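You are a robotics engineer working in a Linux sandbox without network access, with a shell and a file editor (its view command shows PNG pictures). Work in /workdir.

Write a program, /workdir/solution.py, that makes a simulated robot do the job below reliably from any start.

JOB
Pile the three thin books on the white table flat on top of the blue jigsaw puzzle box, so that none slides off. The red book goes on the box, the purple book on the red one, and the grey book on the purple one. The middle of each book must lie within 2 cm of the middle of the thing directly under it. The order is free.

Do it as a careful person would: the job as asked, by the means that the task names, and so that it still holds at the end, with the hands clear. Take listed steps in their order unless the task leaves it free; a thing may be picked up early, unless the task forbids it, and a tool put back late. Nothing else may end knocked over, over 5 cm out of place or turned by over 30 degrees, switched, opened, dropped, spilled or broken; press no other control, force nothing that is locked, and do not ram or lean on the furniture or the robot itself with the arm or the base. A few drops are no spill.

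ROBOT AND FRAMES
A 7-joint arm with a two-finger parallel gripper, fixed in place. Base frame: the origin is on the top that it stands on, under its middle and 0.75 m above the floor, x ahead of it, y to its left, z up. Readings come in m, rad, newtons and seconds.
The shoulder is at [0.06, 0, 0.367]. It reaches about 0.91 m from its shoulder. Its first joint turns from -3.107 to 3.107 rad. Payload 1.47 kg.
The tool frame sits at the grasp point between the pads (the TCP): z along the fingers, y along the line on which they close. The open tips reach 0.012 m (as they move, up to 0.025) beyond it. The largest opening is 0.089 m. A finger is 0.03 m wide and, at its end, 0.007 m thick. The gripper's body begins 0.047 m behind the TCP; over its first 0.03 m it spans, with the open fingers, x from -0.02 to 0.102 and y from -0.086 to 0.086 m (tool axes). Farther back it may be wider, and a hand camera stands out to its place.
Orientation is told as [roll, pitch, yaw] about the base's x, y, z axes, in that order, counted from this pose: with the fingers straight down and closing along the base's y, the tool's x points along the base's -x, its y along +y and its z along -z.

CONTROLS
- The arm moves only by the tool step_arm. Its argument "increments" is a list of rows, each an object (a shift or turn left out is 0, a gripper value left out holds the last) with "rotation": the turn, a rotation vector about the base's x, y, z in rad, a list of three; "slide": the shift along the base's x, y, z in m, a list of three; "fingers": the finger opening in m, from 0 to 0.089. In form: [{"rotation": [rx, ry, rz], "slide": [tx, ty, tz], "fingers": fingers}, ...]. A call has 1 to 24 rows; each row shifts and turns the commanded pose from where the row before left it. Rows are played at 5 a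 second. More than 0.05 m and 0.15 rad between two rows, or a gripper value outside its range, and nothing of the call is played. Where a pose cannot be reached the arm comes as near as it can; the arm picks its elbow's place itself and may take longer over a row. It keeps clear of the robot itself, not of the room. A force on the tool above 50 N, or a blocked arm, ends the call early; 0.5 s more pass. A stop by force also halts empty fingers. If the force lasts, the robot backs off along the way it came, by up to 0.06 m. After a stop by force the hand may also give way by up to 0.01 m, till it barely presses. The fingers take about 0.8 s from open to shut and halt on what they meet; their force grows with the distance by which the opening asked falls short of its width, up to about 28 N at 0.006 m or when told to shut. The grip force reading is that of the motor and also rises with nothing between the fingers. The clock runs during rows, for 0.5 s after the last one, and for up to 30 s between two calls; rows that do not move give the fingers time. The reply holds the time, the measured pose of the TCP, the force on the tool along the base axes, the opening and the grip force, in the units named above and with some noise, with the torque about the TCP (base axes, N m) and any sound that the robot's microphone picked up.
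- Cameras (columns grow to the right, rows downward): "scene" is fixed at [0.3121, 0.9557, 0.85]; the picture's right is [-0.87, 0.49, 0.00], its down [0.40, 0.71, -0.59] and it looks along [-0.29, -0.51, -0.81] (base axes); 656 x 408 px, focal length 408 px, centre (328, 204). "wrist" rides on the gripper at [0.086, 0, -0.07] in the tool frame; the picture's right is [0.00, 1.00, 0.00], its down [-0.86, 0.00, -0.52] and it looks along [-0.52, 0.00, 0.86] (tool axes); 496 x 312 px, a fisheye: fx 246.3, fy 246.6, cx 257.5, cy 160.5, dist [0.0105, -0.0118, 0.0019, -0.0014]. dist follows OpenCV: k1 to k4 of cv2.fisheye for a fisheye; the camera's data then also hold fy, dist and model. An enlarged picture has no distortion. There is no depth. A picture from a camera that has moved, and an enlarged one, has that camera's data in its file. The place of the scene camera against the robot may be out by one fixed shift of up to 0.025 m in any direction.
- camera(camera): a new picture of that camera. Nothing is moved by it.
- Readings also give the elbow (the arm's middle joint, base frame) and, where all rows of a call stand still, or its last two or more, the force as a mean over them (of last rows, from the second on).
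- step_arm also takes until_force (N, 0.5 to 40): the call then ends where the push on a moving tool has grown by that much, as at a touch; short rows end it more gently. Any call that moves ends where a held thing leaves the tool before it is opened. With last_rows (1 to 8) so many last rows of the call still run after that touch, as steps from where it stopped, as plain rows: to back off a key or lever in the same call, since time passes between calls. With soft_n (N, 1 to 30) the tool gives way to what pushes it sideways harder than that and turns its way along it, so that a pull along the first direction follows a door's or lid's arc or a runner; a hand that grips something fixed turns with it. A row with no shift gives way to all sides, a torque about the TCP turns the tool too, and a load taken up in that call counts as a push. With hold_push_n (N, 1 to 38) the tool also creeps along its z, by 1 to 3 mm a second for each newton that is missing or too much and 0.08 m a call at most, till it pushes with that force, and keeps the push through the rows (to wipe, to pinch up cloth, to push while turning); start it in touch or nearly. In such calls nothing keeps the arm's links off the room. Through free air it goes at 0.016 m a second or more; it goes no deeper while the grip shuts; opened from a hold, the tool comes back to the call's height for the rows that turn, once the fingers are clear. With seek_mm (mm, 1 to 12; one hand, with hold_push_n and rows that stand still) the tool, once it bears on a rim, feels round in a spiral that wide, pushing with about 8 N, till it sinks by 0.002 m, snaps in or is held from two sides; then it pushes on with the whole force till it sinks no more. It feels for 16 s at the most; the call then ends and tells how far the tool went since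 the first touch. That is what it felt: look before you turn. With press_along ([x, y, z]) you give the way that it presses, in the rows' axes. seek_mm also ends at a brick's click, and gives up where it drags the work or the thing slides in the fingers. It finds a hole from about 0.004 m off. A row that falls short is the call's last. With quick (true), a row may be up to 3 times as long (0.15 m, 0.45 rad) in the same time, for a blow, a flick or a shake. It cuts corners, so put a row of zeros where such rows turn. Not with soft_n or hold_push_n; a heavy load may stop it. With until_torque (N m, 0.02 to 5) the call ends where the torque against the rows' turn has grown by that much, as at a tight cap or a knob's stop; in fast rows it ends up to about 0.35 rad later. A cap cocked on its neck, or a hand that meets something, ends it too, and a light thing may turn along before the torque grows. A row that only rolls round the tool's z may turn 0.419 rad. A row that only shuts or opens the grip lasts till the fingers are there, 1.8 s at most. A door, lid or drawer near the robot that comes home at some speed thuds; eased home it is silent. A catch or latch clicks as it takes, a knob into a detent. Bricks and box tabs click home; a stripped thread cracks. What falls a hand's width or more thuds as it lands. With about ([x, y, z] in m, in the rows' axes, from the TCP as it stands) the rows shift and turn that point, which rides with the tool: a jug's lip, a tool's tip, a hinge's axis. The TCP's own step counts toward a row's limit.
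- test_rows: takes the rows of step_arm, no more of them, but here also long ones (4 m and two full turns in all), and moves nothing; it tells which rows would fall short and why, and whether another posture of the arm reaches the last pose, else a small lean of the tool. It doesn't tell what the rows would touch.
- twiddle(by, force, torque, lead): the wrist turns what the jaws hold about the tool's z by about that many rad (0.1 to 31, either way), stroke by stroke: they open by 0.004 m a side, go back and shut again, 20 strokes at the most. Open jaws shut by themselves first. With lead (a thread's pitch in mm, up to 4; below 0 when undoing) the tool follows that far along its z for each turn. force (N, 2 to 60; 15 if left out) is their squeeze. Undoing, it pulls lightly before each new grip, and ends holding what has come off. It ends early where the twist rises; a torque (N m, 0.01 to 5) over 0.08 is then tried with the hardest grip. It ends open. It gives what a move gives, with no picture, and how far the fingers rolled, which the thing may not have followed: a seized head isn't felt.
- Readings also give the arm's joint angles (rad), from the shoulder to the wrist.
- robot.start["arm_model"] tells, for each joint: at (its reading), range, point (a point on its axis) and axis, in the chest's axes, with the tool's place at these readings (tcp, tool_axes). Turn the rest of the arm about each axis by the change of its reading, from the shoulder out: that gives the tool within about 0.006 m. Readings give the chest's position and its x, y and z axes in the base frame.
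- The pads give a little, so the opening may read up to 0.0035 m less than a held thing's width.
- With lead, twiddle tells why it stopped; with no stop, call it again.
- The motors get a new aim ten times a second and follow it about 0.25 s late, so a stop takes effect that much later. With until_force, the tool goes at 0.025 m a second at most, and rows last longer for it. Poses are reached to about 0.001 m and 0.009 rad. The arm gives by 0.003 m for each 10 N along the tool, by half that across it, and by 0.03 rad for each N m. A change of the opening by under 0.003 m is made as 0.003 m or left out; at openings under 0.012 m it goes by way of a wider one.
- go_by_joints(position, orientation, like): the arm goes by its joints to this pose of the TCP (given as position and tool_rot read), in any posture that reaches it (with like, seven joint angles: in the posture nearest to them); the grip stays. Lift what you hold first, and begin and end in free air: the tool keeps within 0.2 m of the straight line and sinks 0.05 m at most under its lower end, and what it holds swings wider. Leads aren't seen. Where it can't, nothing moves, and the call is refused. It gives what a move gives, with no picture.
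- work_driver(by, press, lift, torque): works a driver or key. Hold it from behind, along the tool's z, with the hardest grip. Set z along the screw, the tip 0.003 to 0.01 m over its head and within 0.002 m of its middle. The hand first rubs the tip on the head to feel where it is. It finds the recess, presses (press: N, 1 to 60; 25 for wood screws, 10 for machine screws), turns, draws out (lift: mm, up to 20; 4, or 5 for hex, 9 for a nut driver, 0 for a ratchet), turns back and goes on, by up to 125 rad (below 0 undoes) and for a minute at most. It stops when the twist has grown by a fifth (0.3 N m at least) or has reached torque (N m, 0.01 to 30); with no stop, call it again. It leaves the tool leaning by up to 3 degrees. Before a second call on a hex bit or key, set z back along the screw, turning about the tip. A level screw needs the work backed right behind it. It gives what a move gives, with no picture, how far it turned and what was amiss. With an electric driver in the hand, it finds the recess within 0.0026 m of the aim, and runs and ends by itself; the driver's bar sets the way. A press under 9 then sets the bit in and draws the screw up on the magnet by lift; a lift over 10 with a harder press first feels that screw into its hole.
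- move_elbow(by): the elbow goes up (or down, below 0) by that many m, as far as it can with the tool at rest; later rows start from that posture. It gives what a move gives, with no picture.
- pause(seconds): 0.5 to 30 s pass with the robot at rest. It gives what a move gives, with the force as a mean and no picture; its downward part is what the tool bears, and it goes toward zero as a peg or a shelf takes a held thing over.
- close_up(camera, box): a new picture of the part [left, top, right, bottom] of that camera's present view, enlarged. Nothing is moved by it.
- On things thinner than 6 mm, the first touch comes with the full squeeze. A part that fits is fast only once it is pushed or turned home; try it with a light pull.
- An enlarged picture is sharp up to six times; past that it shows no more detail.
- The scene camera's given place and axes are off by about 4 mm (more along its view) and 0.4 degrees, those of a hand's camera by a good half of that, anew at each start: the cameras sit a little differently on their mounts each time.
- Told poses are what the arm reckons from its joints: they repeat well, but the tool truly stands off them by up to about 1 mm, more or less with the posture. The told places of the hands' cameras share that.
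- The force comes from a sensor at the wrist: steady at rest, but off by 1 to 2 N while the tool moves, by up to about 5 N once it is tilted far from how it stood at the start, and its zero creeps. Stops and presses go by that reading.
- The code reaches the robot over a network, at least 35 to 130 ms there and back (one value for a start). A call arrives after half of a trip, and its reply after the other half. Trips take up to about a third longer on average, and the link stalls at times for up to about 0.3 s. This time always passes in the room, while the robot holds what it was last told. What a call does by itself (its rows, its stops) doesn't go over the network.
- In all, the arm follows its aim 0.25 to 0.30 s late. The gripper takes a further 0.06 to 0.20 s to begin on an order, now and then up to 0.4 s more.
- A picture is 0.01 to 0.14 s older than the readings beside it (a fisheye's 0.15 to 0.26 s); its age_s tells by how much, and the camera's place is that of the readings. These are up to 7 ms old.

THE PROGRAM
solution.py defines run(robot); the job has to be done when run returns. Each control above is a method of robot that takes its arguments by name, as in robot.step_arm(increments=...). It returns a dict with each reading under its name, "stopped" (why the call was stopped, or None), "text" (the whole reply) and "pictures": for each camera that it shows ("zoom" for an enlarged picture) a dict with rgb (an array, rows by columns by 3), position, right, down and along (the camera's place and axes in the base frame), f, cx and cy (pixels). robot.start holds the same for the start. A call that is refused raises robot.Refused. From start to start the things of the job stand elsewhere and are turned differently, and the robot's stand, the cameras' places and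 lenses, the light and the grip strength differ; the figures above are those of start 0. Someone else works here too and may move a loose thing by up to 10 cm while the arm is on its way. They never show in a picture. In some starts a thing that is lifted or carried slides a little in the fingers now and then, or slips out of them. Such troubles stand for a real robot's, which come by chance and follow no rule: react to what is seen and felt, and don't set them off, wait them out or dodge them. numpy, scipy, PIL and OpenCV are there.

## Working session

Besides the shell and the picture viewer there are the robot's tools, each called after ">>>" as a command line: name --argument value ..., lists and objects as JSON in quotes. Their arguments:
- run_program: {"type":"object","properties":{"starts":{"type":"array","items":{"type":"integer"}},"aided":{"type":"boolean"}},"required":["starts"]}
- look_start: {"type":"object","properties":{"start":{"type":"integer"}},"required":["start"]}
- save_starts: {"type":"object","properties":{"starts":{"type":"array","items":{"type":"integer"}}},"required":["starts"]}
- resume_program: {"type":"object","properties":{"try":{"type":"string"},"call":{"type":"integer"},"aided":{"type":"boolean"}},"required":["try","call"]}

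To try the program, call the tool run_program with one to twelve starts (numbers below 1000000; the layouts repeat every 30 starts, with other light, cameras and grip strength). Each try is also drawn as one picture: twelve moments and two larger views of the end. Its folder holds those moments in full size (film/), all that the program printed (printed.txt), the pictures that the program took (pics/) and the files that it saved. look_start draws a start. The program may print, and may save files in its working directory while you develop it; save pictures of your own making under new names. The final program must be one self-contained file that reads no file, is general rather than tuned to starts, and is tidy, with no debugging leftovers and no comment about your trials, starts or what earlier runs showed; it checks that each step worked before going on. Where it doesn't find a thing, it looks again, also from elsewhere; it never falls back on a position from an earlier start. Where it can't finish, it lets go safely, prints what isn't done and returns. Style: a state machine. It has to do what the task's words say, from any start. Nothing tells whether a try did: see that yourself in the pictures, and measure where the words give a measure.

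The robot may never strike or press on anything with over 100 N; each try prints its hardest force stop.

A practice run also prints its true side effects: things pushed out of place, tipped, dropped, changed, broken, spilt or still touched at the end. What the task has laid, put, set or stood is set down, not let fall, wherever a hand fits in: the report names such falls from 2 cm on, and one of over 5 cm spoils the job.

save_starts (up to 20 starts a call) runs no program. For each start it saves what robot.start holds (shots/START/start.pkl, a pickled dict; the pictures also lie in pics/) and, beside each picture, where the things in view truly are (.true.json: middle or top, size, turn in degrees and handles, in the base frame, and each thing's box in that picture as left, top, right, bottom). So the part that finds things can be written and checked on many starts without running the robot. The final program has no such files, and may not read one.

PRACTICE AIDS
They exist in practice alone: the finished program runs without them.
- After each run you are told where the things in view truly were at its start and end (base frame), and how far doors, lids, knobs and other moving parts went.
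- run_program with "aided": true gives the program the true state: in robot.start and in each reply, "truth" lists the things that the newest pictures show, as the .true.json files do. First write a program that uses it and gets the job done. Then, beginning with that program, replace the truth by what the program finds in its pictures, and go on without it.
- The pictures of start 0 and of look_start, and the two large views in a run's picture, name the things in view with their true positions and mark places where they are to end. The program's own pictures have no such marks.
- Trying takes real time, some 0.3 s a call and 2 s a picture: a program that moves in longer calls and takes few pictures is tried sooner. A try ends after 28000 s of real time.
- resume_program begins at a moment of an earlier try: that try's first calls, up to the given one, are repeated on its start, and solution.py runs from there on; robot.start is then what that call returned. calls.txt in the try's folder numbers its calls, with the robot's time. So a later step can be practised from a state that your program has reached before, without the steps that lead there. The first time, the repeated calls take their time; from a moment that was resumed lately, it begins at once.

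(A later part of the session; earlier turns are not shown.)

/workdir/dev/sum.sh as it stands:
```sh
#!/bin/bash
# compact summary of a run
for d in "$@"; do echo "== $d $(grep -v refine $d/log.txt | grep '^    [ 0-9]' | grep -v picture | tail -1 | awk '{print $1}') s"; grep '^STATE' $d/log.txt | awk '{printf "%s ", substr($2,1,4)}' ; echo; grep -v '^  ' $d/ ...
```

>>> run_program --starts '[25,26,28,29]' --aided true

```text
start 25: the program ran to its end; ended at 713 s after 486 calls; force stops 0; side effects: box jigsaw puzzle was pushed out of place; picture: runs/018_start25/film.png
truly, at the start (base frame, m): book mountain roads middle [0.502, 0.205, 0.012], turned 135.0 degrees; box of jigsaw puzzle middle [0.263, 0.376, 0.03], turned 67.0 degrees; book garden stories middle [0.325, 0.028, 0.012], turned 135.0 degrees; book desert cooking middle [0.682, 0.386, 0.011], turned 135.0 degrees
truly, at the end (base frame, m): book mountain roads middle [0.433, 0.473, 0.074], turned -84.0 degrees; box of jigsaw puzzle middle [-0.072, 0.402, 0.03], turned 60.0 degrees; book garden stories middle [0.243, 0.003, 0.012], turned 142.0 degrees; book desert cooking middle [0.721, 0.413, 0.011], turned 132.0 degrees; lid middle [0.092, 0.757, 0.159], turned 45.0 degrees; paint can middle [0.092, 0.757, 0.079], turned 45.0 degrees; white sample tile middle [-0.057, 0.622, 0.02], turned -48.0 degrees; white sample tile middle [-0.057, 0.622, 0.012], turned -47.0 degrees
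grasp: something has been moved
carry: the red book is not between the fingers
search: the red book is not to be seen
review: go_by_joints was refused: it found no way there; nothing moved
review: go_by_joints was refused: it found no way there; nothing moved
review: the arm was stopped: the held thing left the tool; the commanded pose is now the measured one
review: the jigsaw box was not where it should be
locate: the red book is not to be seen
locate: the red book is not to be seen
locate: the red book is not to be seen
locate: the red book is not to be seen
locate: the red book is not to be seen
locate: the red book is not to be seen
locate: the red book is not to be seen
locate: the red book is not to be seen
Not done: the red book does not lie on the jigsaw box; the purple book does not lie on the red book; the grey book does not lie on the purple book.

start 26: the program ran to its end; ended at 666 s after 439 calls; force stops 0; side effects: none; picture: runs/018_start26/film.png
truly, at the start (base frame, m): book mountain roads middle [0.467, 0.17, 0.012], turned 135.0 degrees; box of jigsaw puzzle middle [0.31, 0.386, 0.03], turned -80.0 degrees; book garden stories middle [0.29, -0.007, 0.012], turned 135.0 degrees; book desert cooking middle [0.647, 0.35, 0.011], turned 135.0 degrees
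truly, at the end (base frame, m): book mountain roads middle [0.299, 0.4, 0.071], turned -40.0 degrees; box of jigsaw puzzle middle [0.299, 0.399, 0.03], turned -79.0 degrees; book garden stories middle [0.299, 0.401, 0.094], turned -76.0 degrees; book desert cooking middle [0.296, 0.403, 0.117], turned -76.0 degrees
carry: dropped for a test
carry: dropped for a test
carry: dropped for a test
carry: dropped for a test
Done: the three books are piled on the box.

start 28: the program ran to its end; ended at 750 s after 485 calls; force stops 0; side effects: none; picture: runs/018_start28/film.png
truly, at the start (base frame, m): book mountain roads middle [0.502, 0.205, 0.012], turned 135.0 degrees; box of jigsaw puzzle middle [0.325, 0.642, 0.03], turned -115.0 degrees; book garden stories middle [0.325, 0.028, 0.012], turned 135.0 degrees; book desert cooking middle [0.682, 0.386, 0.011], turned 135.0 degrees
truly, at the end (base frame, m): book mountain roads middle [0.325, 0.641, 0.071], turned 158.0 degrees; box of jigsaw puzzle middle [0.325, 0.643, 0.03], turned -115.0 degrees; book garden stories middle [0.326, 0.641, 0.094], turned -108.0 degrees; book desert cooking middle [0.327, 0.641, 0.117], turned -108.0 degrees; lid middle [0.092, 0.757, 0.159], turned 45.0 degrees; paint can middle [0.092, 0.757, 0.079], turned 45.0 degrees; hand vacuum power button middle [0.444, 0.972, 0.152], slid to -0.0 (shut 0.0, open 0.002); white sample tile middle [-0.057, 0.622, 0.02], turned -48.0 degrees; white sample tile middle [-0.057, 0.622, 0.012], turned -47.0 degrees
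truly, parts that move: hand vacuum power button slides from 0 (shut) to 2 (open) mm: -0 at the start, -0 to -0 on the way, -0 at the end
carry: dropped for a test
carry: dropped for a test
carry: dropped for a test
carry: dropped for a test
grasp: something has been moved
Done: the three books are piled on the box.

start 29: the program ran to its end; ended at 697 s after 433 calls; force stops 0; side effects: none; picture: runs/018_start29/film.png
truly, at the start (base frame, m): book mountain roads middle [0.502, 0.205, 0.012], turned 135.0 degrees; box of jigsaw puzzle middle [0.295, 0.467, 0.03], turned 13.0 degrees; book garden stories middle [0.325, 0.028, 0.012], turned 135.0 degrees; book desert cooking middle [0.682, 0.386, 0.011], turned 135.0 degrees
truly, at the end (base frame, m): book mountain roads middle [0.295, 0.475, 0.071], turned -122.0 degrees; box of jigsaw puzzle middle [0.292, 0.478, 0.03], turned 14.0 degrees; book garden stories middle [0.297, 0.476, 0.094], turned -140.0 degrees; book desert cooking middle [0.295, 0.48, 0.117], turned -140.0 degrees; lid middle [0.092, 0.757, 0.159], turned 45.0 degrees
carry: dropped for a test
carry: dropped for a test
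carry: dropped for a test
carry: dropped for a test
Done: the three books are piled on the box.
```

```bash
cd /workdir; dev/sum.sh runs/018_* | grep -v 'dropped\|not to be' | cut -c1-700; awk '/STATE drop/{f=1} f' runs/018_start25/log.txt | grep -v refine | head -60 | cut -c1-245
```

```text
== runs/018_start25 713.4 s
surv loca plan slid plan gras reco revi loca plan slid plan gras lift drop reco sear reco revi reco revi reco revi reco revi reco revi loca reco revi loca reco revi loca reco revi loca reco revi loca reco revi loca reco revi loca reco revi loca let_ 
grasp: something has been moved
carry: the red book is not between the fingers
review: go_by_joints was refused: it found no way there; nothing moved
review: go_by_joints was refused: it found no way there; nothing moved
review: the arm was stopped: the held thing left the tool; the commanded pose is now the measured one
review: the jigsaw box was not where it should be
Not done: the red book does not lie on the jigsaw box; the purple book does not lie on the red book; the grey book does not lie on the purple book.
== runs/018_start26 665.8 s
surv loca plan slid plan gras lift drop reco sear revi loca plan slid plan slid plan gras lift drop reco sear revi loca plan slid plan gras lift carr lay cent cent loca plan slid plan gras lift drop reco sear revi loca plan slid plan gras lift carr lay cent loca plan slid plan gras lift drop reco sear revi loca plan slid plan slid plan gras lift carr lay cent insp let_ 
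Done: the three books are piled on the box.
== runs/018_start28 749.5 s
surv loca plan slid plan gras lift drop reco sear revi loca plan slid plan slid plan slid plan gras lift drop reco sear revi loca plan slid plan slid plan gras lift carr lay cent loca plan slid plan gras lift drop reco sear revi loca plan slid plan gras lift carr lay cent loca plan slid plan gras lift drop reco sear revi loca plan slid plan slid plan gras reco revi loca plan gras lift carr lay cent insp let_ 
grasp: something has been moved
Done: the three books are piled on the box.
== runs/018_start29 697.1 s
surv loca plan slid plan gras lift drop reco sear revi loca plan slid plan gras lift drop reco sear revi loca plan slid plan slid plan gras lift carr lay cent loca plan slid plan gras lift drop reco sear revi loca plan slid plan gras lift carr lay cent loca plan slid plan gras lift drop reco sear revi loca plan slid plan slid plan gras lift carr lay cent insp let_ 
Done: the three books are piled on the box.
STATE drop
    123.9 step_arm {'n': 10} p[0.4356, 0.1043, 0.1145] r[-1.552, -0.007, -3.103] F[0.8, 0.1, -4.8] M[-0.46, 0.1, 0.13] w0.0295 g28 q[-0.3, 0.87, -0.06, 2.08, 1.2, 1.66, -1.4] 
carry: the red book is not between the fingers
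STATE recover 0
  END recover cpu 0.0 red[0.515 0.178 0.026] 63 err[ 0 -1 14] pur[0.326 0.029 0.012] 45 err[ 1  1 -1] jig[0.263 0.375 0.03 ] 67 err[ 0 -1  0] gre[0.684 0.385 0.011] 45 err[ 2 -1  0]
STATE search 0
    125.5 step_arm {'n': 5} p[0.4356, 0.1048, 0.1837] r[-1.555, -0.014, -3.103] F[0.5, 0.3, -4.7] M[-0.49, 0.08, 0.1] w0.0295 g28 q[-0.28, 0.66, -0.09, 2.2, 1.2, 1.71, -1.31] 
    127.1 go_by_joints {'dq': 0.0} p[0.5123, 0.0817, 0.3336] r[-1.553, -0.017, -3.103] F[1.1, 0.3, -4.6] M[-0.5, 0.09, 0.17] w0.0275 g28 q[-0.46, 0.43, 0.09, 2.02, 1.21, 1.79, -0.9] 
    129.5 go_by_joints {'dq': 0.03} p[0.3942, 0.1646, 0.2379] r[0.049, -0.73, 2.564] F[4.4, 1.8, 4.1] M[0.38, -0.02, -0.22] w0.0245 g28 q[0.11, 0.24, 0.08, 2.08, 0.43, 1.44, 0.56] 
    132.0 go_by_joints {'dq': 0.12} p[0.4271, 0.2566, 0.2768] r[-0.009, 0.354, 2.052] F[-0.1, -0.7, -4.3] M[0.11, -0.03, 0.01] w0.0229 g28 q[0.55, 0.05, 0.22, 2.14, -0.4, 1.08, 2.07] 
    133.1 go_by_joints {'dq': 0.03} p[0.4301, 0.258, 0.2188] r[0.002, 0.361, 2.056] F[-1.6, -5.6, 18.9] M[-0.13, 0.38, 0.08] w0.0232 g28 q[0.86, 0.16, -0.11, 2.19, -0.41, 0.94, 2.11] 
    134.1 pause {} p[0.4302, 0.2579, 0.2188] r[0.002, 0.359, 2.058] F[-1.4, -5.5, 18.7] M[-0.13, 0.35, 0.1] w0.0232 g27 q[0.86, 0.16, -0.11, 2.19, -0.41, 0.94, 2.11] 
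      picture 32 wrist [('red', [0.433, 0.251, 0.115], 14), ('jig', [0.251, 0.377, 0.03], 0), ('pur', [0.325, 0.028, 0.012], 90), ('gre', [0.682, 0.386, 0.011], 90)]
      picture 33 scene [('red', [0.433, 0.251, 0.115], 14), ('jig', [0.251, 0.377, 0.03], 0), ('pur', [0.325, 0.028, 0.012], 90), ('gre', [0.682, 0.386, 0.011], 90)]
    137.7 go_by_joints {'dq': 0.05} p[0.3177, 0.1324, 0.1973] r[-0.054, 0.347, 1.827] F[-0.2, 6.3, 21.8] M[0.6, -0.82, 0.26] w0.0259 g28 q[0.72, -0.31, -0.04, 2.77, -0.48, 0.84, 2.34] 
    138.8 pause {} p[0.3172, 0.1323, 0.1973] r[-0.056, 0.349, 1.827] F[0.5, 5.7, 21.0] M[0.64, -0.91, 0.3] w0.0259 g28 q[0.72, -0.31, -0.04, 2.78, -0.48, 0.84, 2.34] 
      picture 34 wrist [('red', [0.328, 0.15, 0.101], 10), ('jig', [0.251, 0.377, 0.03], 0), ('pur', [0.3, -0.01, 0.012], 90), ('gre', [0.682, 0.386, 0.011], 90)]
    140.6 go_by_joints {'dq': 0.07} p[0.4334, 0.2554, 0.1942] r[0.03, 0.354, 2.59] F[-4.3, -3.6, 18.9] M[-0.67, 0.87, -0.28] w0.0256 g28 q[0.73, 0.12, -0.02, 2.35, -0.57, 0.67, 1.72] 
    141.6 pause {} p[0.4334, 0.2554, 0.1941] r[0.027, 0.356, 2.59] F[-4.3, -3.8, 19.5] M[-0.7, 0.84, -0.16] w0.0256 g28 q[0.73, 0.12, -0.02, 2.35, -0.58, 0.67, 1.73] 
      picture 35 wrist [('red', [0.417, 0.254, 0.101], 7), ('jig', [0.251, 0.377, 0.03], 0), ('pur', [0.3, -0.01, 0.012], 90), ('gre', [0.682, 0.386, 0.011], 90)]
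    143.7 go_by_joints {'dq': 0.04} p[0.5676, 0.3639, 0.1921] r[0.012, 0.367, -3.089] F[-3.5, -3.3, 9.0] M[-0.34, -0.15, -0.17] w0.0229 g28 q[0.61, 0.51, 0.05, 1.85, -0.49, 0.53, 1.0] 
    144.7 pause {} p[0.5677, 0.364, 0.192] r[0.012, 0.37, -3.086] F[-3.4, -3.5, 8.7] M[-0.35, -0.03, -0.04] w0.0229 g28 q[0.61, 0.51, 0.05, 1.85, -0.49, 0.53, 1.0] 
      picture 36 wrist [('red', [0.554, 0.361, 0.1], 1), ('jig', [0.251, 0.377, 0.03], 0), ('pur', [0.3, -0.01, 0.012], 90), ('gre', [0.72, 0.413, 0.011], 90)]
    147.0 go_by_joints {'dq': 0.05} p[0.2808, 0.4161, 0.2206] r[0.014, 0.424, 3.063] F[1.3, -0.9, -3.9] M[0.01, -0.29, 0.07] w0.0229 g28 q[1.47, 0.12, -0.25, 2.29, -0.59, 0.73, 1.75] 
    148.9 go_by_joints {'dq': 0.05} p[0.0584, 0.2942, 0.1867] r[-0.012, 0.379, 2.958] F[1.2, 1.7, 3.1] M[0.24, -0.61, 0.28] w0.0229 g27 q[2.48, -0.29, -0.7, 2.71, -0.68, 0.94, 2.49] 
    150.0 pause {} p[0.0584, 0.2942, 0.1867] r[-0.012, 0.379, 2.958] F[1.1, 1.8, 3.0] M[0.23, -0.6, 0.27] w0.0229 g29 q[2.48, -0.29, -0.7, 2.71, -0.68, 0.94, 2.49] 
      picture 37 wrist [('red', [0.14, 0.281, 0.138], 79), ('jig', [0.074, 0.394, 0.03], 0), ('pur', [0.3, -0.01, 0.012], 90), ('gre', [0.72, 0.413, 0.011], 90)]
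    151.9 go_by_joints {'dq': 0.03} p[0.1345, 0.3772, 0.2035] r[-0.038, 0.408, 3.055] F[-0.5, -0.7, -4.7] M[0.12, 0.3, 0.03] w0.0229 g28 q[1.87, -0.06, -0.32, 2.53, -0.64, 0.77, 2.12] 
    153.2 go_by_joints {'dq': 0.03} p[0.2135, 0.4343, 0.1839] r[0.002, 0.368, -3.061] F[-0.5, -0.5, -4.6] M[0.05, 0.28, 0.04] w0.0229 g27 q[1.31, 0.16, 0.03, 2.34, -0.64, 0.62, 1.78] 
    154.4 pause {} p[0.2134, 0.4338, 0.184] r[0.002, 0.368, -3.061] F[-0.6, -0.6, -4.8] M[0.06, 0.26, 0.04] w0.0229 g28 q[1.31, 0.16, 0.03, 2.35, -0.64, 0.62, 1.78] 
      picture 38 wrist [('red', [0.291, 0.44, 0.126], 72), ('jig', [0.074, 0.394, 0.03], 0), ('pur', [0.3, -0.01, 0.012], 90), ('gre', [0.72, 0.413, 0.011], 90)]
    157.3 go_by_joints {'dq': 0.01} p[0.3548, 0.581, 0.1839] r[-0.002, 0.368, 3.122] F[-0.6, -0.4, -4.8] M[0.06, 0.28, 0.03] w0.0229 g28 q[1.42, 0.7, -0.29, 1.56, -0.23, 0.79, 1.38] 
    158.4 pause {} p[0.3554, 0.5806, 0.1844] r[-0.002, 0.368, 3.12] F[-0.6, -0.8, -4.8] M[0.12, 0.28, 0.03] w0.0229 g28 q[1.42, 0.7, -0.29, 1.56, -0.23, 0.79, 1.38] 
      picture 39 wrist [('red', [0.434, 0.58, 0.127], 72), ('jig', [0.074, 0.394, 0.03], 0), ('pur', [0.3, -0.01, 0.012], 90), ('gre', [0.72, 0.413, 0.011], 90)]
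  END search cpu 4.5 red[0.453 0.208 0.113] 64 err[  19 -372  -14] pur[0.326 0.029 0.012] 45 err[26 39 -1] jig[0.263 0.375 0.03 ] 67 err[189 -19   0] gre[0.684 0.385 0.011] 45 err[-36 -28   0]
search: the red book is not to be seen
STATE recover 0
  END recover cpu 0.0 red[0.453 0.208 0.113] 64 err[  19 -372  -14] pur[0.326 0.029 0.012] 45 err[26 39 -1] jig[0.263 0.375 0.03 ] 67 err[189 -19   0] gre[0.684 0.385 0.011] 45 err[-36 -28   0]
STATE review 0
      picture 40 scene [('red', [0.434, 0.58, 0.127], 72), ('jig', [0.074, 0.394, 0.03], 0), ('pur', [0.3, -0.01, 0.012], 90), ('gre', [0.72, 0.413, 0.011], 90)]
    161.4 go_by_joints {'dq': 0.03} p[0.4235, 0.2828, 0.2334] r[0.0, 0.293, 2.273] F[-0.4, -0.4, -4.9] M[0.31, 0.15, 0.02] w0.0229 g28 q[0.97, 0.12, -0.2, 2.21, -0.36, 0.88, 1.88] 
    163.6 go_by_joints {'dq': 0.05} p[0.3058, 0.0451, 0.2069] r[-0.004, 0.368, 1.52] F[-0.2, -0.1, -4.4] M[0.4, -0.04, -0.01] w0.0229 g28 q[0.53, -0.45, -0.11, 2.84, -0.45, 0.98, 2.36] 
    164.7 pause {} p[0.3056, 0.0449, 0.2065] r[-0.004, 0.367, 1.52] F[-0.2, 0.1, -4.6] M[0.37, -0.04, -0.01] w0.0229 g28 q[0.53, -0.45, -0.11, 2.84, -0.45, 0.98, 2.36] 
      picture 41 wrist [('red', [0.302, -0.033, 0.148], 72), ('jig', [0.074, 0.394, 0.03], 0), ('pur', [0.3, -0.01, 0.012], 90), ('gre', [0.72, 0.413, 0.011], 90)]
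    167.6 go_by_joints {'dq': 0.02} p[0.5163, 0.2164, 0.2376] r[0.108, 0.291, 2.707] F[0.0, -0.5, -4.5] M[0.23, 0.28, 0.0] w0.0229 g28 q[0.39, 0.19, 0.17, 2.11, -0.46, 0.83, 1.31] 
    169.5 go_by_joints {'dq': 0.02} p[0.673, 0.384, 0.2066] r[0.007, 0.375, -2.58] F[-1.6, -1.2, 0.9] M[0.06, -0.05, 0.01] w0.0229 g28 q[0.26, 0.8, 0.4, 1.42, -0.47, 0.63, 0.27] 
    170.6 pause {} p[0.6727, 0.385, 0.2064] r[0.007, 0.375, -2.585] F[-0.8, -1.2, 0.9] M[0.03, -0.29, -0.11] w0.0229 g28 q[0.26, 0.8, 0.4, 1.42, -0.47, 0.63, 0.28] 
      picture 42 wrist [('red', [0.731, 0.419, 0.134], 63), ('jig', [0.074, 0.394, 0.03], 0), ('pur', [0.3, -0.01, 0.012], 90), ('gre', [0.72, 0.413, 0.011], 90)]
    178.4 go_by_joints {'dq': 0.02} p[0.4072, 0.4607, 0.2403] r[0.064, 0.309, -2.773] F[-0.1, -0.3, -4.8] M[-0.05, 0.26, 0.0] w0.0229 g28 q[0.75, 0.33, 0.26, 1.95, -0.49, 0.71, 0.98] 
    180.1 go_by_joints {'dq': 0.03} p[0.2074, 0.3743, 0.2433] r[-0.005, 0.365, -3.117] F[-0.3, -0.3, -4.8] M[0.03, 0.25, 0.01] w0.0229 g29 q[1.23, -0.16, 0.11, 2.51, -0.5, 0.74, 1.68] 
    181.2 pause {} p[0.2079, 0.3745, 0.2433] r[-0.005, 0.365, -3.117] F[-0.3, -0.3, -5.1] M[0.03, 0.25, 0.01] w0.0229 g28 q[1.23, -0.16, 0.11, 2.51, -0.5, 0.75, 1.68] 
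      picture 43 wrist [('red', [0.275, 0.377, 0.17], 62), ('jig', [0.074, 0.394, 0.03], 0), ('pur', [0.3, -0.01, 0.012], 90), ('gre', [0.72, 0.413, 0.011], 90)]
      picture 44 scene [('red', [0.275, 0.377, 0.17], 62), ('jig', [0.074, 0.394, 0.03], 0), ('pur', [0.3, -0.01, 0.012], 90), ('gre', [0.72, 0.413, 0.011], 90)]
    188.7 go_by_joints {'dq': 0.01} p[0.1068, 0.2681, 0.2437] r[0.003, 0.359, 0.033] F[0.0, 0.8, -4.8] M[-0.11, -0.3, 0.04] w0.0229 g28 q[1.05, -0.46, 0.11, 2.73, 0.42, 1.08, -2.28] 
    189.7 pause {} p[0.1068, 0.2681, 0.2433] r[-0.002, 0.37, 0.033] F[0.4, 0.6, -4.5] M[-0.13, -0.27, 0.05] w0.0229 g28 q[1.05, -0.45, 0.1, 2.72, 0.42, 1.08, -2.28] 
      picture 45 wrist [('red', [0.042, 0.267, 0.168], 60), ('jig', [-0.067, 0.374, 0.03], 0), ('pur', [0.3, -0.01, 0.012], 90), ('gre', [0.72, 0.413, 0.011], 90)]
    193.3 go_by_joints {'dq': 0.03} p[0.1196, 0.363, 0.2452] r[-0.023, 0.356, -0.553] F[3.1, -3.9, 1.4] M[-0.8, -0.2, 0.26] w0.0229 g28 q[1.23, -0.25, 0.02, 2.59, 0.5, 0.81, -1.7] 
    194.3 pause {} p[0.1195, 0.363, 0.2452] r[-0.021, 0.356, -0.553] F[2.8, -3.8, 1.0] M[-0.78, -0.23, 0.25] w0.0229 g28 q[1.23, -0.26, 0.02, 2.59, 0.5, 0.81, -1.7] 
      picture 46 wrist [('red', [0.079, 0.385, 0.157], 46), ('jig', [-0.072, 0.402, 0.03], 0), ('pur', [0.3, -0.01, 0.012], 90), ('gre', [0.72, 0.413, 0.011], 90)]
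    197.2 go_by_joints {'dq': 0.01} p[0.1512, 0.2524, 0.2432] r[0.006, 0.37, -0.136] F[-0.1, 1.0, -4.5] M[-0.17, -0.23, 0.04] w0.0229 g28 q[0.81, -0.48, 0.16, 2.74, 0.45, 1.1, -2.31] 
```

View /workdir/runs/018_start25/film.png

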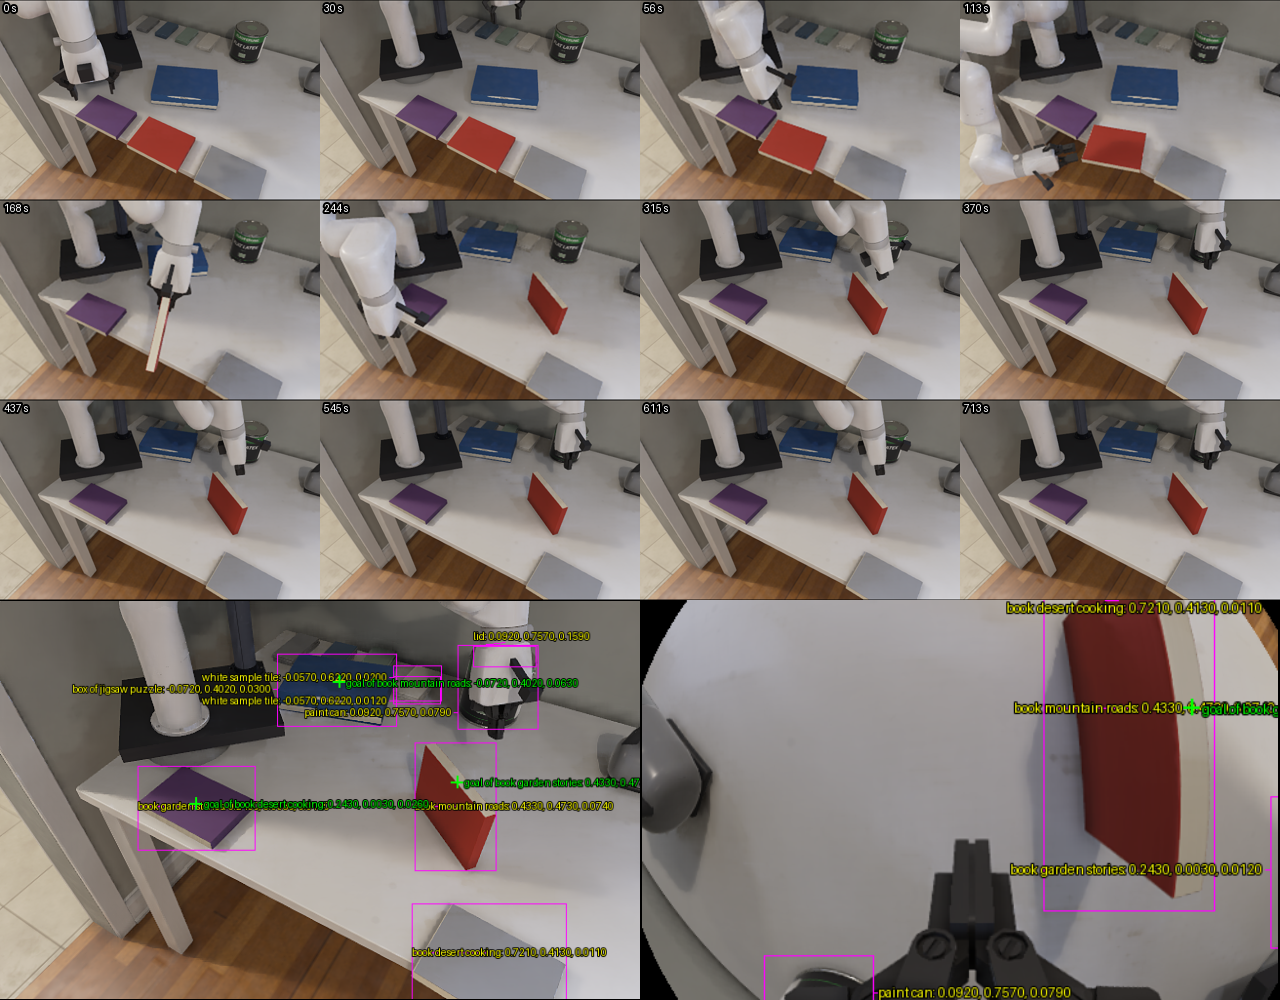

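```bash
cd /workdir && ls && wc -l src/*.py && cat src/10_model.py src/20_room.py
```

```text
__pycache__
dev
pics
runs
shots
solution.py
src
start0
  229 src/10_model.py
  137 src/20_room.py
  306 src/30_vision.py
  342 src/40_plan.py
   72 src/50_arm.py
  172 src/60_eyes.py
  298 src/70_job.py
 1556 total
"""Pile three books on the jigsaw box: red, then purple, then grey.

A book is too wide to be gripped from above. So each one is slid, under the fingertips, until it juts
out over the table's edge, taken there with a level hand, laid on the pile with the gripped strip
jutting out, and slid to the middle. A state machine runs these steps and checks each of them.
"""
import collections
import copy
import itertools

import cv2
import numpy as np
from scipy.ndimage import gaussian_filter1d, grey_opening, maximum_filter
from scipy.optimize import linprog
from scipy.spatial.transform import Rotation

# ---------------------------------------------------------------- geometry

UP, LEVEL = np.array([0.0, 0.0, 1.0]), np.array([1.0, 1.0, 0.0])
TOOL_DOWN = np.diag([-1.0, 1.0, -1.0])


def rot(axis, angle):
    """Rotation matrices about the x (0), y (1) or z (2) axis."""
    angle = np.asarray(angle, float)
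    i, j = (axis + 1) % 3, (axis + 2) % 3
    r = np.zeros(angle.shape + (3, 3))
    r[..., axis, axis] = 1
    r[..., i, i] = r[..., j, j] = np.cos(angle)
    r[..., j, i] = np.sin(angle)
    r[..., i, j] = -np.sin(angle)
    return r


def wrap(angle, period=2 * np.pi):
    return (angle + period / 2) % period - period / 2


def direction(angle):
    return np.array([np.cos(angle), np.sin(angle), 0.0])


def bearing(v):
    return np.arctan2(v[1], v[0])


def flat_distance(a, b):
    return float(np.hypot(a[0] - b[0], a[1] - b[1]))


def turn_between(r_from, r_to):
    return Rotation.from_matrix(r_to @ r_from.T).as_rotvec()


def turned(vector):
    return Rotation.from_rotvec(vector).as_matrix()


def level_hand(heading, side):
    """Tool axes with level fingers that close vertically; side 1 has the camera on their left."""
    return rot(2, heading) @ np.array([[0, 0, 1.0], [side, 0, 0], [0, side, 0]])


def hanging_hand(heading, lean):
    """Tool axes with the fingers down, leaning out along a heading, and the camera on that side."""
    return rot(2, heading) @ rot(1, -lean) @ np.diag([1.0, -1.0, -1.0])


class Block:
    """A cuboid; its axes are its length, width and height."""

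    def __init__(self, centre, size, yaw=0.0):
        self.centre = np.array(centre, float)
        self.half = np.array(size, float) / 2
        self.axes = rot(2, yaw)

    @property
    def yaw(self):
        return bearing(self.axes[:, 0])

    @property
    def top(self):
        return self.centre[2] + self.half[2]

    @property
    def bottom(self):
        return self.centre[2] - self.half[2]

    @property
    def is_level(self):
        return self.axes[2, 2] > 0.9995

    def posed(self, centre, axes):
        other = copy.copy(self)
        other.centre, other.axes = np.array(centre, float), axes
        return other

    def moved(self, shift):
        return self.posed(self.centre + shift, self.axes)

    def local(self, points):
        return (points - self.centre) @ self.axes

    def grid(self, xs, ys, zs):
        """Points given as fractions of the half sizes."""
        return self.centre + (np.array(list(itertools.product(xs, ys, zs))) * self.half) @ self.axes.T

    def distance(self, points):
        d = np.abs(self.local(points)) - self.half
        return np.linalg.norm(np.maximum(d, 0), axis=-1) + np.minimum(d.max(-1), 0)

    def inset(self, points):
        """How far points lie inside the outline, seen from above."""
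        return (self.half[:2] - np.abs(self.local(points)[..., :2])).min(-1)

    def hides(self, eye, points, grow):
        start, ray = self.local(eye), (points - eye) @ self.axes + 1e-9
        a, b = (-self.half - grow - start) / ray, (self.half + grow - start) / ray
        near, far = np.minimum(a, b).max(-1), np.maximum(a, b).min(-1)
        return (near < far) & (near < 1) & (far > 0)


class Thing(Block):
    """A book or the box, with its colour as `likeness` takes it."""

    def __init__(self, name, size, colour):
        super().__init__([0, 0, size[2] / 2], size)
        self.name, self.colour = name, colour

    def lying(self, xy, yaw, floor):
        return self.posed([xy[0], xy[1], floor + self.half[2]], rot(2, yaw))


BOX = Thing("jigsaw box", (0.27, 0.19, 0.06), (131, 35, 0.22))
BOOKS = (Thing("red book", (0.2, 0.148, 0.023), (-9, 22, 0.36)),
         Thing("purple book", (0.2, 0.136, 0.023), (50, 40, 0.16)),
         Thing("grey book", (0.19, 0.146, 0.022), None))
PILE = (BOX,) + BOOKS
FLOOR_COLOUR = (-46, 25, 0.24)

# ---------------------------------------------------------------- the arm

SHOULDER = np.array([0.06, 0.0, 0.367])
UPPER_ARM = np.array([0.0525, 0.0, 0.293])
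FOREARM = np.array([-0.0775, 0.0, 0.3425])
WRIST_TO_TCP = np.array([-0.076, 0.0, 0.2468])
JOINT_LIMITS = np.array([[-2.9, 2.9], [-1.9, 1.9], [-2.9, 2.9], [0.75, 2.85],
                         [-2.85, 2.85], [-1.0, 2.45], [-2.9, 2.9]])
HAND_CAMERA = np.array([0.086, 0.0, -0.07])
OPEN = 0.089
LINK_BALLS = {
    "upper": [(-0.045, 0, -0.08, 0.058), (0, 0.015, -0.01, 0.06), (0, -0.04, 0, 0.053)],
    "elbow": [(0, -0.08, 0, 0.053), (-0.035, -0.082, 0.04, 0.045), (-0.07, -0.078, 0.08, 0.047),
              (-0.0775, -0.04, 0.09, 0.046), (-0.0775, 0.004, 0.1, 0.05), (-0.0775, 0, 0.14, 0.046)],
    "fore": [(0, 0, -0.16, 0.05), (0, -0.05, -0.11, 0.04), (0, -0.08, -0.055, 0.04), (0, -0.075, 0, 0.05),
             (0, -0.03, 0, 0.047)],
    "wrist": [(0, 0.005, 0, 0.053), (-0.04, 0, 0.02, 0.05), (-0.076, 0, -0.018, 0.048), (-0.076, 0, 0.04, 0.044)],
}


def forward(q):
    """Origin and axes of the links and the tool, for one posture or many."""
    q = np.asarray(q, float)
    r3 = rot(2, q[..., 0]) @ rot(1, q[..., 1]) @ rot(2, q[..., 2])
    r4 = r3 @ rot(1, q[..., 3])
    r5 = r4 @ rot(2, q[..., 4])
    r6 = r5 @ rot(1, q[..., 5])
    elbow = SHOULDER + r3 @ UPPER_ARM
    wrist = elbow + r4 @ FOREARM
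    return {"upper": (elbow, r3), "elbow": (elbow, r4), "fore": (wrist, r5), "wrist": (wrist, r6),
            "tool": (wrist + r6 @ WRIST_TO_TCP, r6 @ rot(2, q[..., 6] + np.pi))}


def postures(position, axes):
    """Elbow-up postures that reach a tool pose, solved in closed form for many angles of joint 7."""
    q7 = np.linspace(-2.85, 2.85, 191)
    r6 = axes @ rot(2, -q7 - np.pi)
    reach = position - r6 @ WRIST_TO_TCP - SHOULDER
    a, b = np.linalg.norm(UPPER_ARM), np.linalg.norm(FOREARM)
    straight = np.arctan2(UPPER_ARM[0], UPPER_ARM[2]) - np.arctan2(FOREARM[0], FOREARM[2])
    found = []
    with np.errstate(invalid="ignore"):
        q4 = straight + np.arccos(((reach ** 2).sum(1) - a * a - b * b) / (2 * a * b))
        in4 = rot(1, -q4) @ UPPER_ARM + FOREARM
        in6 = np.einsum("nji,nj->ni", r6, reach)
        spread = np.arccos(in4[:, 2] / np.hypot(in6[:, 0], in6[:, 2]))
        for branch in (1, -1):
            q6 = wrap(branch * spread - np.arctan2(in6[:, 0], in6[:, 2]))
            in5 = np.einsum("nij,nj->ni", rot(1, q6), in6)
            q5 = wrap(np.arctan2(0, in4[:, 0]) - np.arctan2(in5[:, 1], in5[:, 0]))
            r3 = r6 @ rot(1, -q6) @ rot(2, -q5) @ rot(1, -q4)
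            for s in (1, -1):
                q1 = np.arctan2(s * r3[:, 1, 2], s * r3[:, 0, 2])
                q3 = np.arctan2(s * r3[:, 2, 1], -s * r3[:, 2, 0])
                found.append(np.stack([q1, s * np.arccos(r3[:, 2, 2]), q3, q4, q5, q6, q7], 1))
    q = np.concatenate(found)
    return q[((q > JOINT_LIMITS[:, 0]) & (q < JOINT_LIMITS[:, 1])).all(1) & (np.abs(q[:, 2]) < 1.5)]


def fingertip(opening):
    """How far the tips reach beyond the TCP."""
    return np.sqrt(0.055 ** 2 - (opening / 2 - 0.009) ** 2) - 0.03


def hand_balls(opening):
    """Balls (x, y, z, radius) that make up the hand, in tool axes; the twelve of the pads come first."""
    tip, pad, knuckle = fingertip(opening), opening / 2, 0.0545 + 0.37 * opening
    balls = [(x, s * (pad + 0.0035), tip - back, 0.0035)
             for s in (1, -1) for x in (0.0125, -0.0125) for back in (0.0025, 0.019, 0.035)]
    for s in (1, -1):
        balls += [(0, s * (pad + 0.007), tip - 0.016, 0.007), (0, s * (pad + 0.009), tip - 0.033, 0.009),
                  (0, s * (pad + 0.018), tip - 0.054, 0.017), (0, s * (knuckle - 0.009), -0.047, 0.009),
                  (0, s * (knuckle - 0.014), -0.066, 0.011), (0, s * 0.031, -0.069, 0.023),
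                  (0, s * 0.022, -0.098, 0.031), (0, s * 0.012, -0.128, 0.039)]
    balls += [(0, 0, -0.069, 0.023), (0, 0, -0.165, 0.042), (0, -0.045, -0.163, 0.014),
              (0.09, 0, -0.076, 0.021), (0.058, 0, -0.098, 0.014), (-0.052, 0, -0.095, 0.03)]
    return np.array(balls)


def placed_balls(origin, axes, balls):
    balls = np.asarray(balls, float)
    return origin[..., None, :] + balls[:, :3] @ np.swapaxes(axes, -1, -2), balls[:, 3]


def link_balls(q):
    frames = forward(q)
    parts = [placed_balls(*frames[name], balls) for name, balls in LINK_BALLS.items()]
    return np.concatenate([c for c, _ in parts], -2), np.concatenate([r for _, r in parts])

# ---------------------------------------------------------------- the room

STAND = [Block((-0.005, 0.04, 0.05), (0.29, 0.36, 0.1)), Block((0.06, 0, 0.25), (0.14, 0.14, 0.38)),
         Block((-0.11, 0.17, 0.6), (0.07, 0.07, 1.2))]
FREE_DEPTH = 0.6  # the table is free this far in from its front edge; behind that stand other things
TABLE_DEPTH = 0.85
CLUTTER_HEIGHT = 0.17
ROOM_BEHIND = 0.18  # how far the arm may go behind its stand, along the table


class Room:
    """What is known of the table and of the things on it."""

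    def __init__(self):
        self.things = {}
        self.out = self.along = self.offset = None
        self.furniture = [Block((0, 0, CLUTTER_HEIGHT - 0.5), (4, 4, 1))]

    def set_edge(self, out, offset):
        self.out, self.offset = out, offset
        along = np.cross(UP, out)
        self.along = along * np.sign(sum(thing.centre @ along for thing in self.things.values()))

        def slab(depth, place, top):
            centre = self.point(place + 2, depth + 2) + UP * (top - 2)
            return Block(centre, (4, 4, 4), bearing(out))

        self.furniture = [slab(0, -2, 0), slab(FREE_DEPTH, -2, CLUTTER_HEIGHT), slab(TABLE_DEPTH, -2, 2),
                          slab(-2, -4 - ROOM_BEHIND, 2)]

    def point(self, place, depth):
        return self.along * place + self.out * (self.offset - depth)

    def depth(self, points):
        return self.offset - points @ self.out

    def in_work_area(self, points):
        free = (STAND[0].inset(points) < -0.04) & (np.linalg.norm(points, axis=-1) < 1.0)
        if self.out is None:
            return free
        return free & (self.depth(points) > 0) & (self.depth(points) < FREE_DEPTH) & (points @ self.along > 0)

    def others(self, *things):
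        names = [thing.name for thing in things]
        return [thing for thing in self.things.values() if thing.name not in names]

    def obstacles(self, *but):
        return self.furniture + STAND + self.others(*but)

    def under(self, thing):
        """The thing that another lies flat on, or None."""
        return next((other for other in self.others(thing)
                     if abs(other.top - thing.bottom) < 0.003 and other.inset(thing.centre) > 0), None)

    def riders(self, thing):
        """The things that are piled on a thing."""
        above = [other for other in self.others(thing) if self.under(other) is thing]
        return above + [rider for other in above for rider in self.riders(other)]

    def pile(self):
        """The box and what is piled on it, from the top down."""
        box = self.things[BOX.name]
        return sorted([box] + self.riders(box), key=lambda thing: -thing.top)

    def footing(self, thing, points):
        """How far points lie inside the outline of what a thing lies on."""
        support = self.under(thing)
        return self.depth(points) if support is None else support.inset(points)

    def is_free(self, thing):
        """Whether a thing can be where it is without reaching into another."""
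        steps = np.linspace(-0.85, 0.85, 9)
        return all(other.distance(thing.grid(steps, steps, [0])).min() > -0.002 for other in self.others(thing))

    def settled(self, thing, overlap=0.002):
        """A thing as it comes to rest where it is: flat on the table, or on others that it overlaps, or leaning."""
        flat, steps = thing.lying(thing.centre, thing.yaw, 0.0), np.linspace(-1, 1, 25)
        points = flat.grid(steps, steps, [-1])
        beneath = [other for other in self.others(thing, *self.riders(thing)) if other.is_level] + STAND[:1]
        floor = np.max([block.top * (block.inset(points) > overlap) for block in beneath], axis=0)
        terms = np.c_[(points - flat.centre)[:, :2], np.ones(len(points))]
        slope_x, slope_y, height = linprog(UP, -terms, -floor, bounds=(None, None)).x  # the lowest plane over them
        angle = np.arctan(np.hypot(slope_x, slope_y))
        tilt = turned(angle * direction(np.arctan2(-slope_x, slope_y)))
        return thing.posed(flat.centre * LEVEL + UP * (height + thing.half[2] / np.cos(angle)), tilt @ flat.axes)

    def lookouts(self, scene):
        """Points from above which the hand camera sees all of the place where the work is."""
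        if self.out is not None:
            return [self.point(place, depth) for depth in (0.08, 0.38) for place in (0.28, 0.5, 0.7)]
        middle = scene.eye - scene.axes[:, 2] * scene.eye[2] / scene.axes[2, 2]
        return [middle] + [middle + 0.15 * direction(angle) for angle in np.arange(4) * np.pi / 2]

    def move(self, thing, target):
        """Put a thing to a new place, with what is piled on it."""
        for rider in self.riders(thing):
            self.things[rider.name] = held_at(in_tool(rider, (thing.centre, thing.axes)), (target.centre, target.axes))
        self.things[thing.name] = target

    def with_thing(self, thing):
        other = copy.copy(self)
        other.things = {**self.things, thing.name: thing}
        return other

    def without(self, *things):
        other = copy.copy(self)
        other.things = {thing.name: thing for thing in self.others(*things)}
        return other


def gap(centres, radii, blocks):
    """The least distance between balls and blocks."""
    return np.min([(block.distance(centres) - radii).min(-1) for block in blocks], axis=0)


def hand_gap(pose, opening, blocks):
    return gap(*placed_balls(*pose, hand_balls(opening)), blocks)


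def held_at(held, pose):
    """Where a thing, given in tool axes, is when the tool has this pose."""
    return held.posed(pose[0] + pose[1] @ held.centre, pose[1] @ held.axes)


def in_tool(thing, pose):
    return thing.posed((thing.centre - pose[0]) @ pose[1], pose[1].T @ thing.axes)


def tool_at(held, thing):
    """The pose of the tool that puts a thing, given in tool axes, to a place."""
    axes = thing.axes @ held.axes.T
    return thing.centre - axes @ held.centre, axes


def shifted(pose, shift):
    return pose[0] + shift, pose[1]
```

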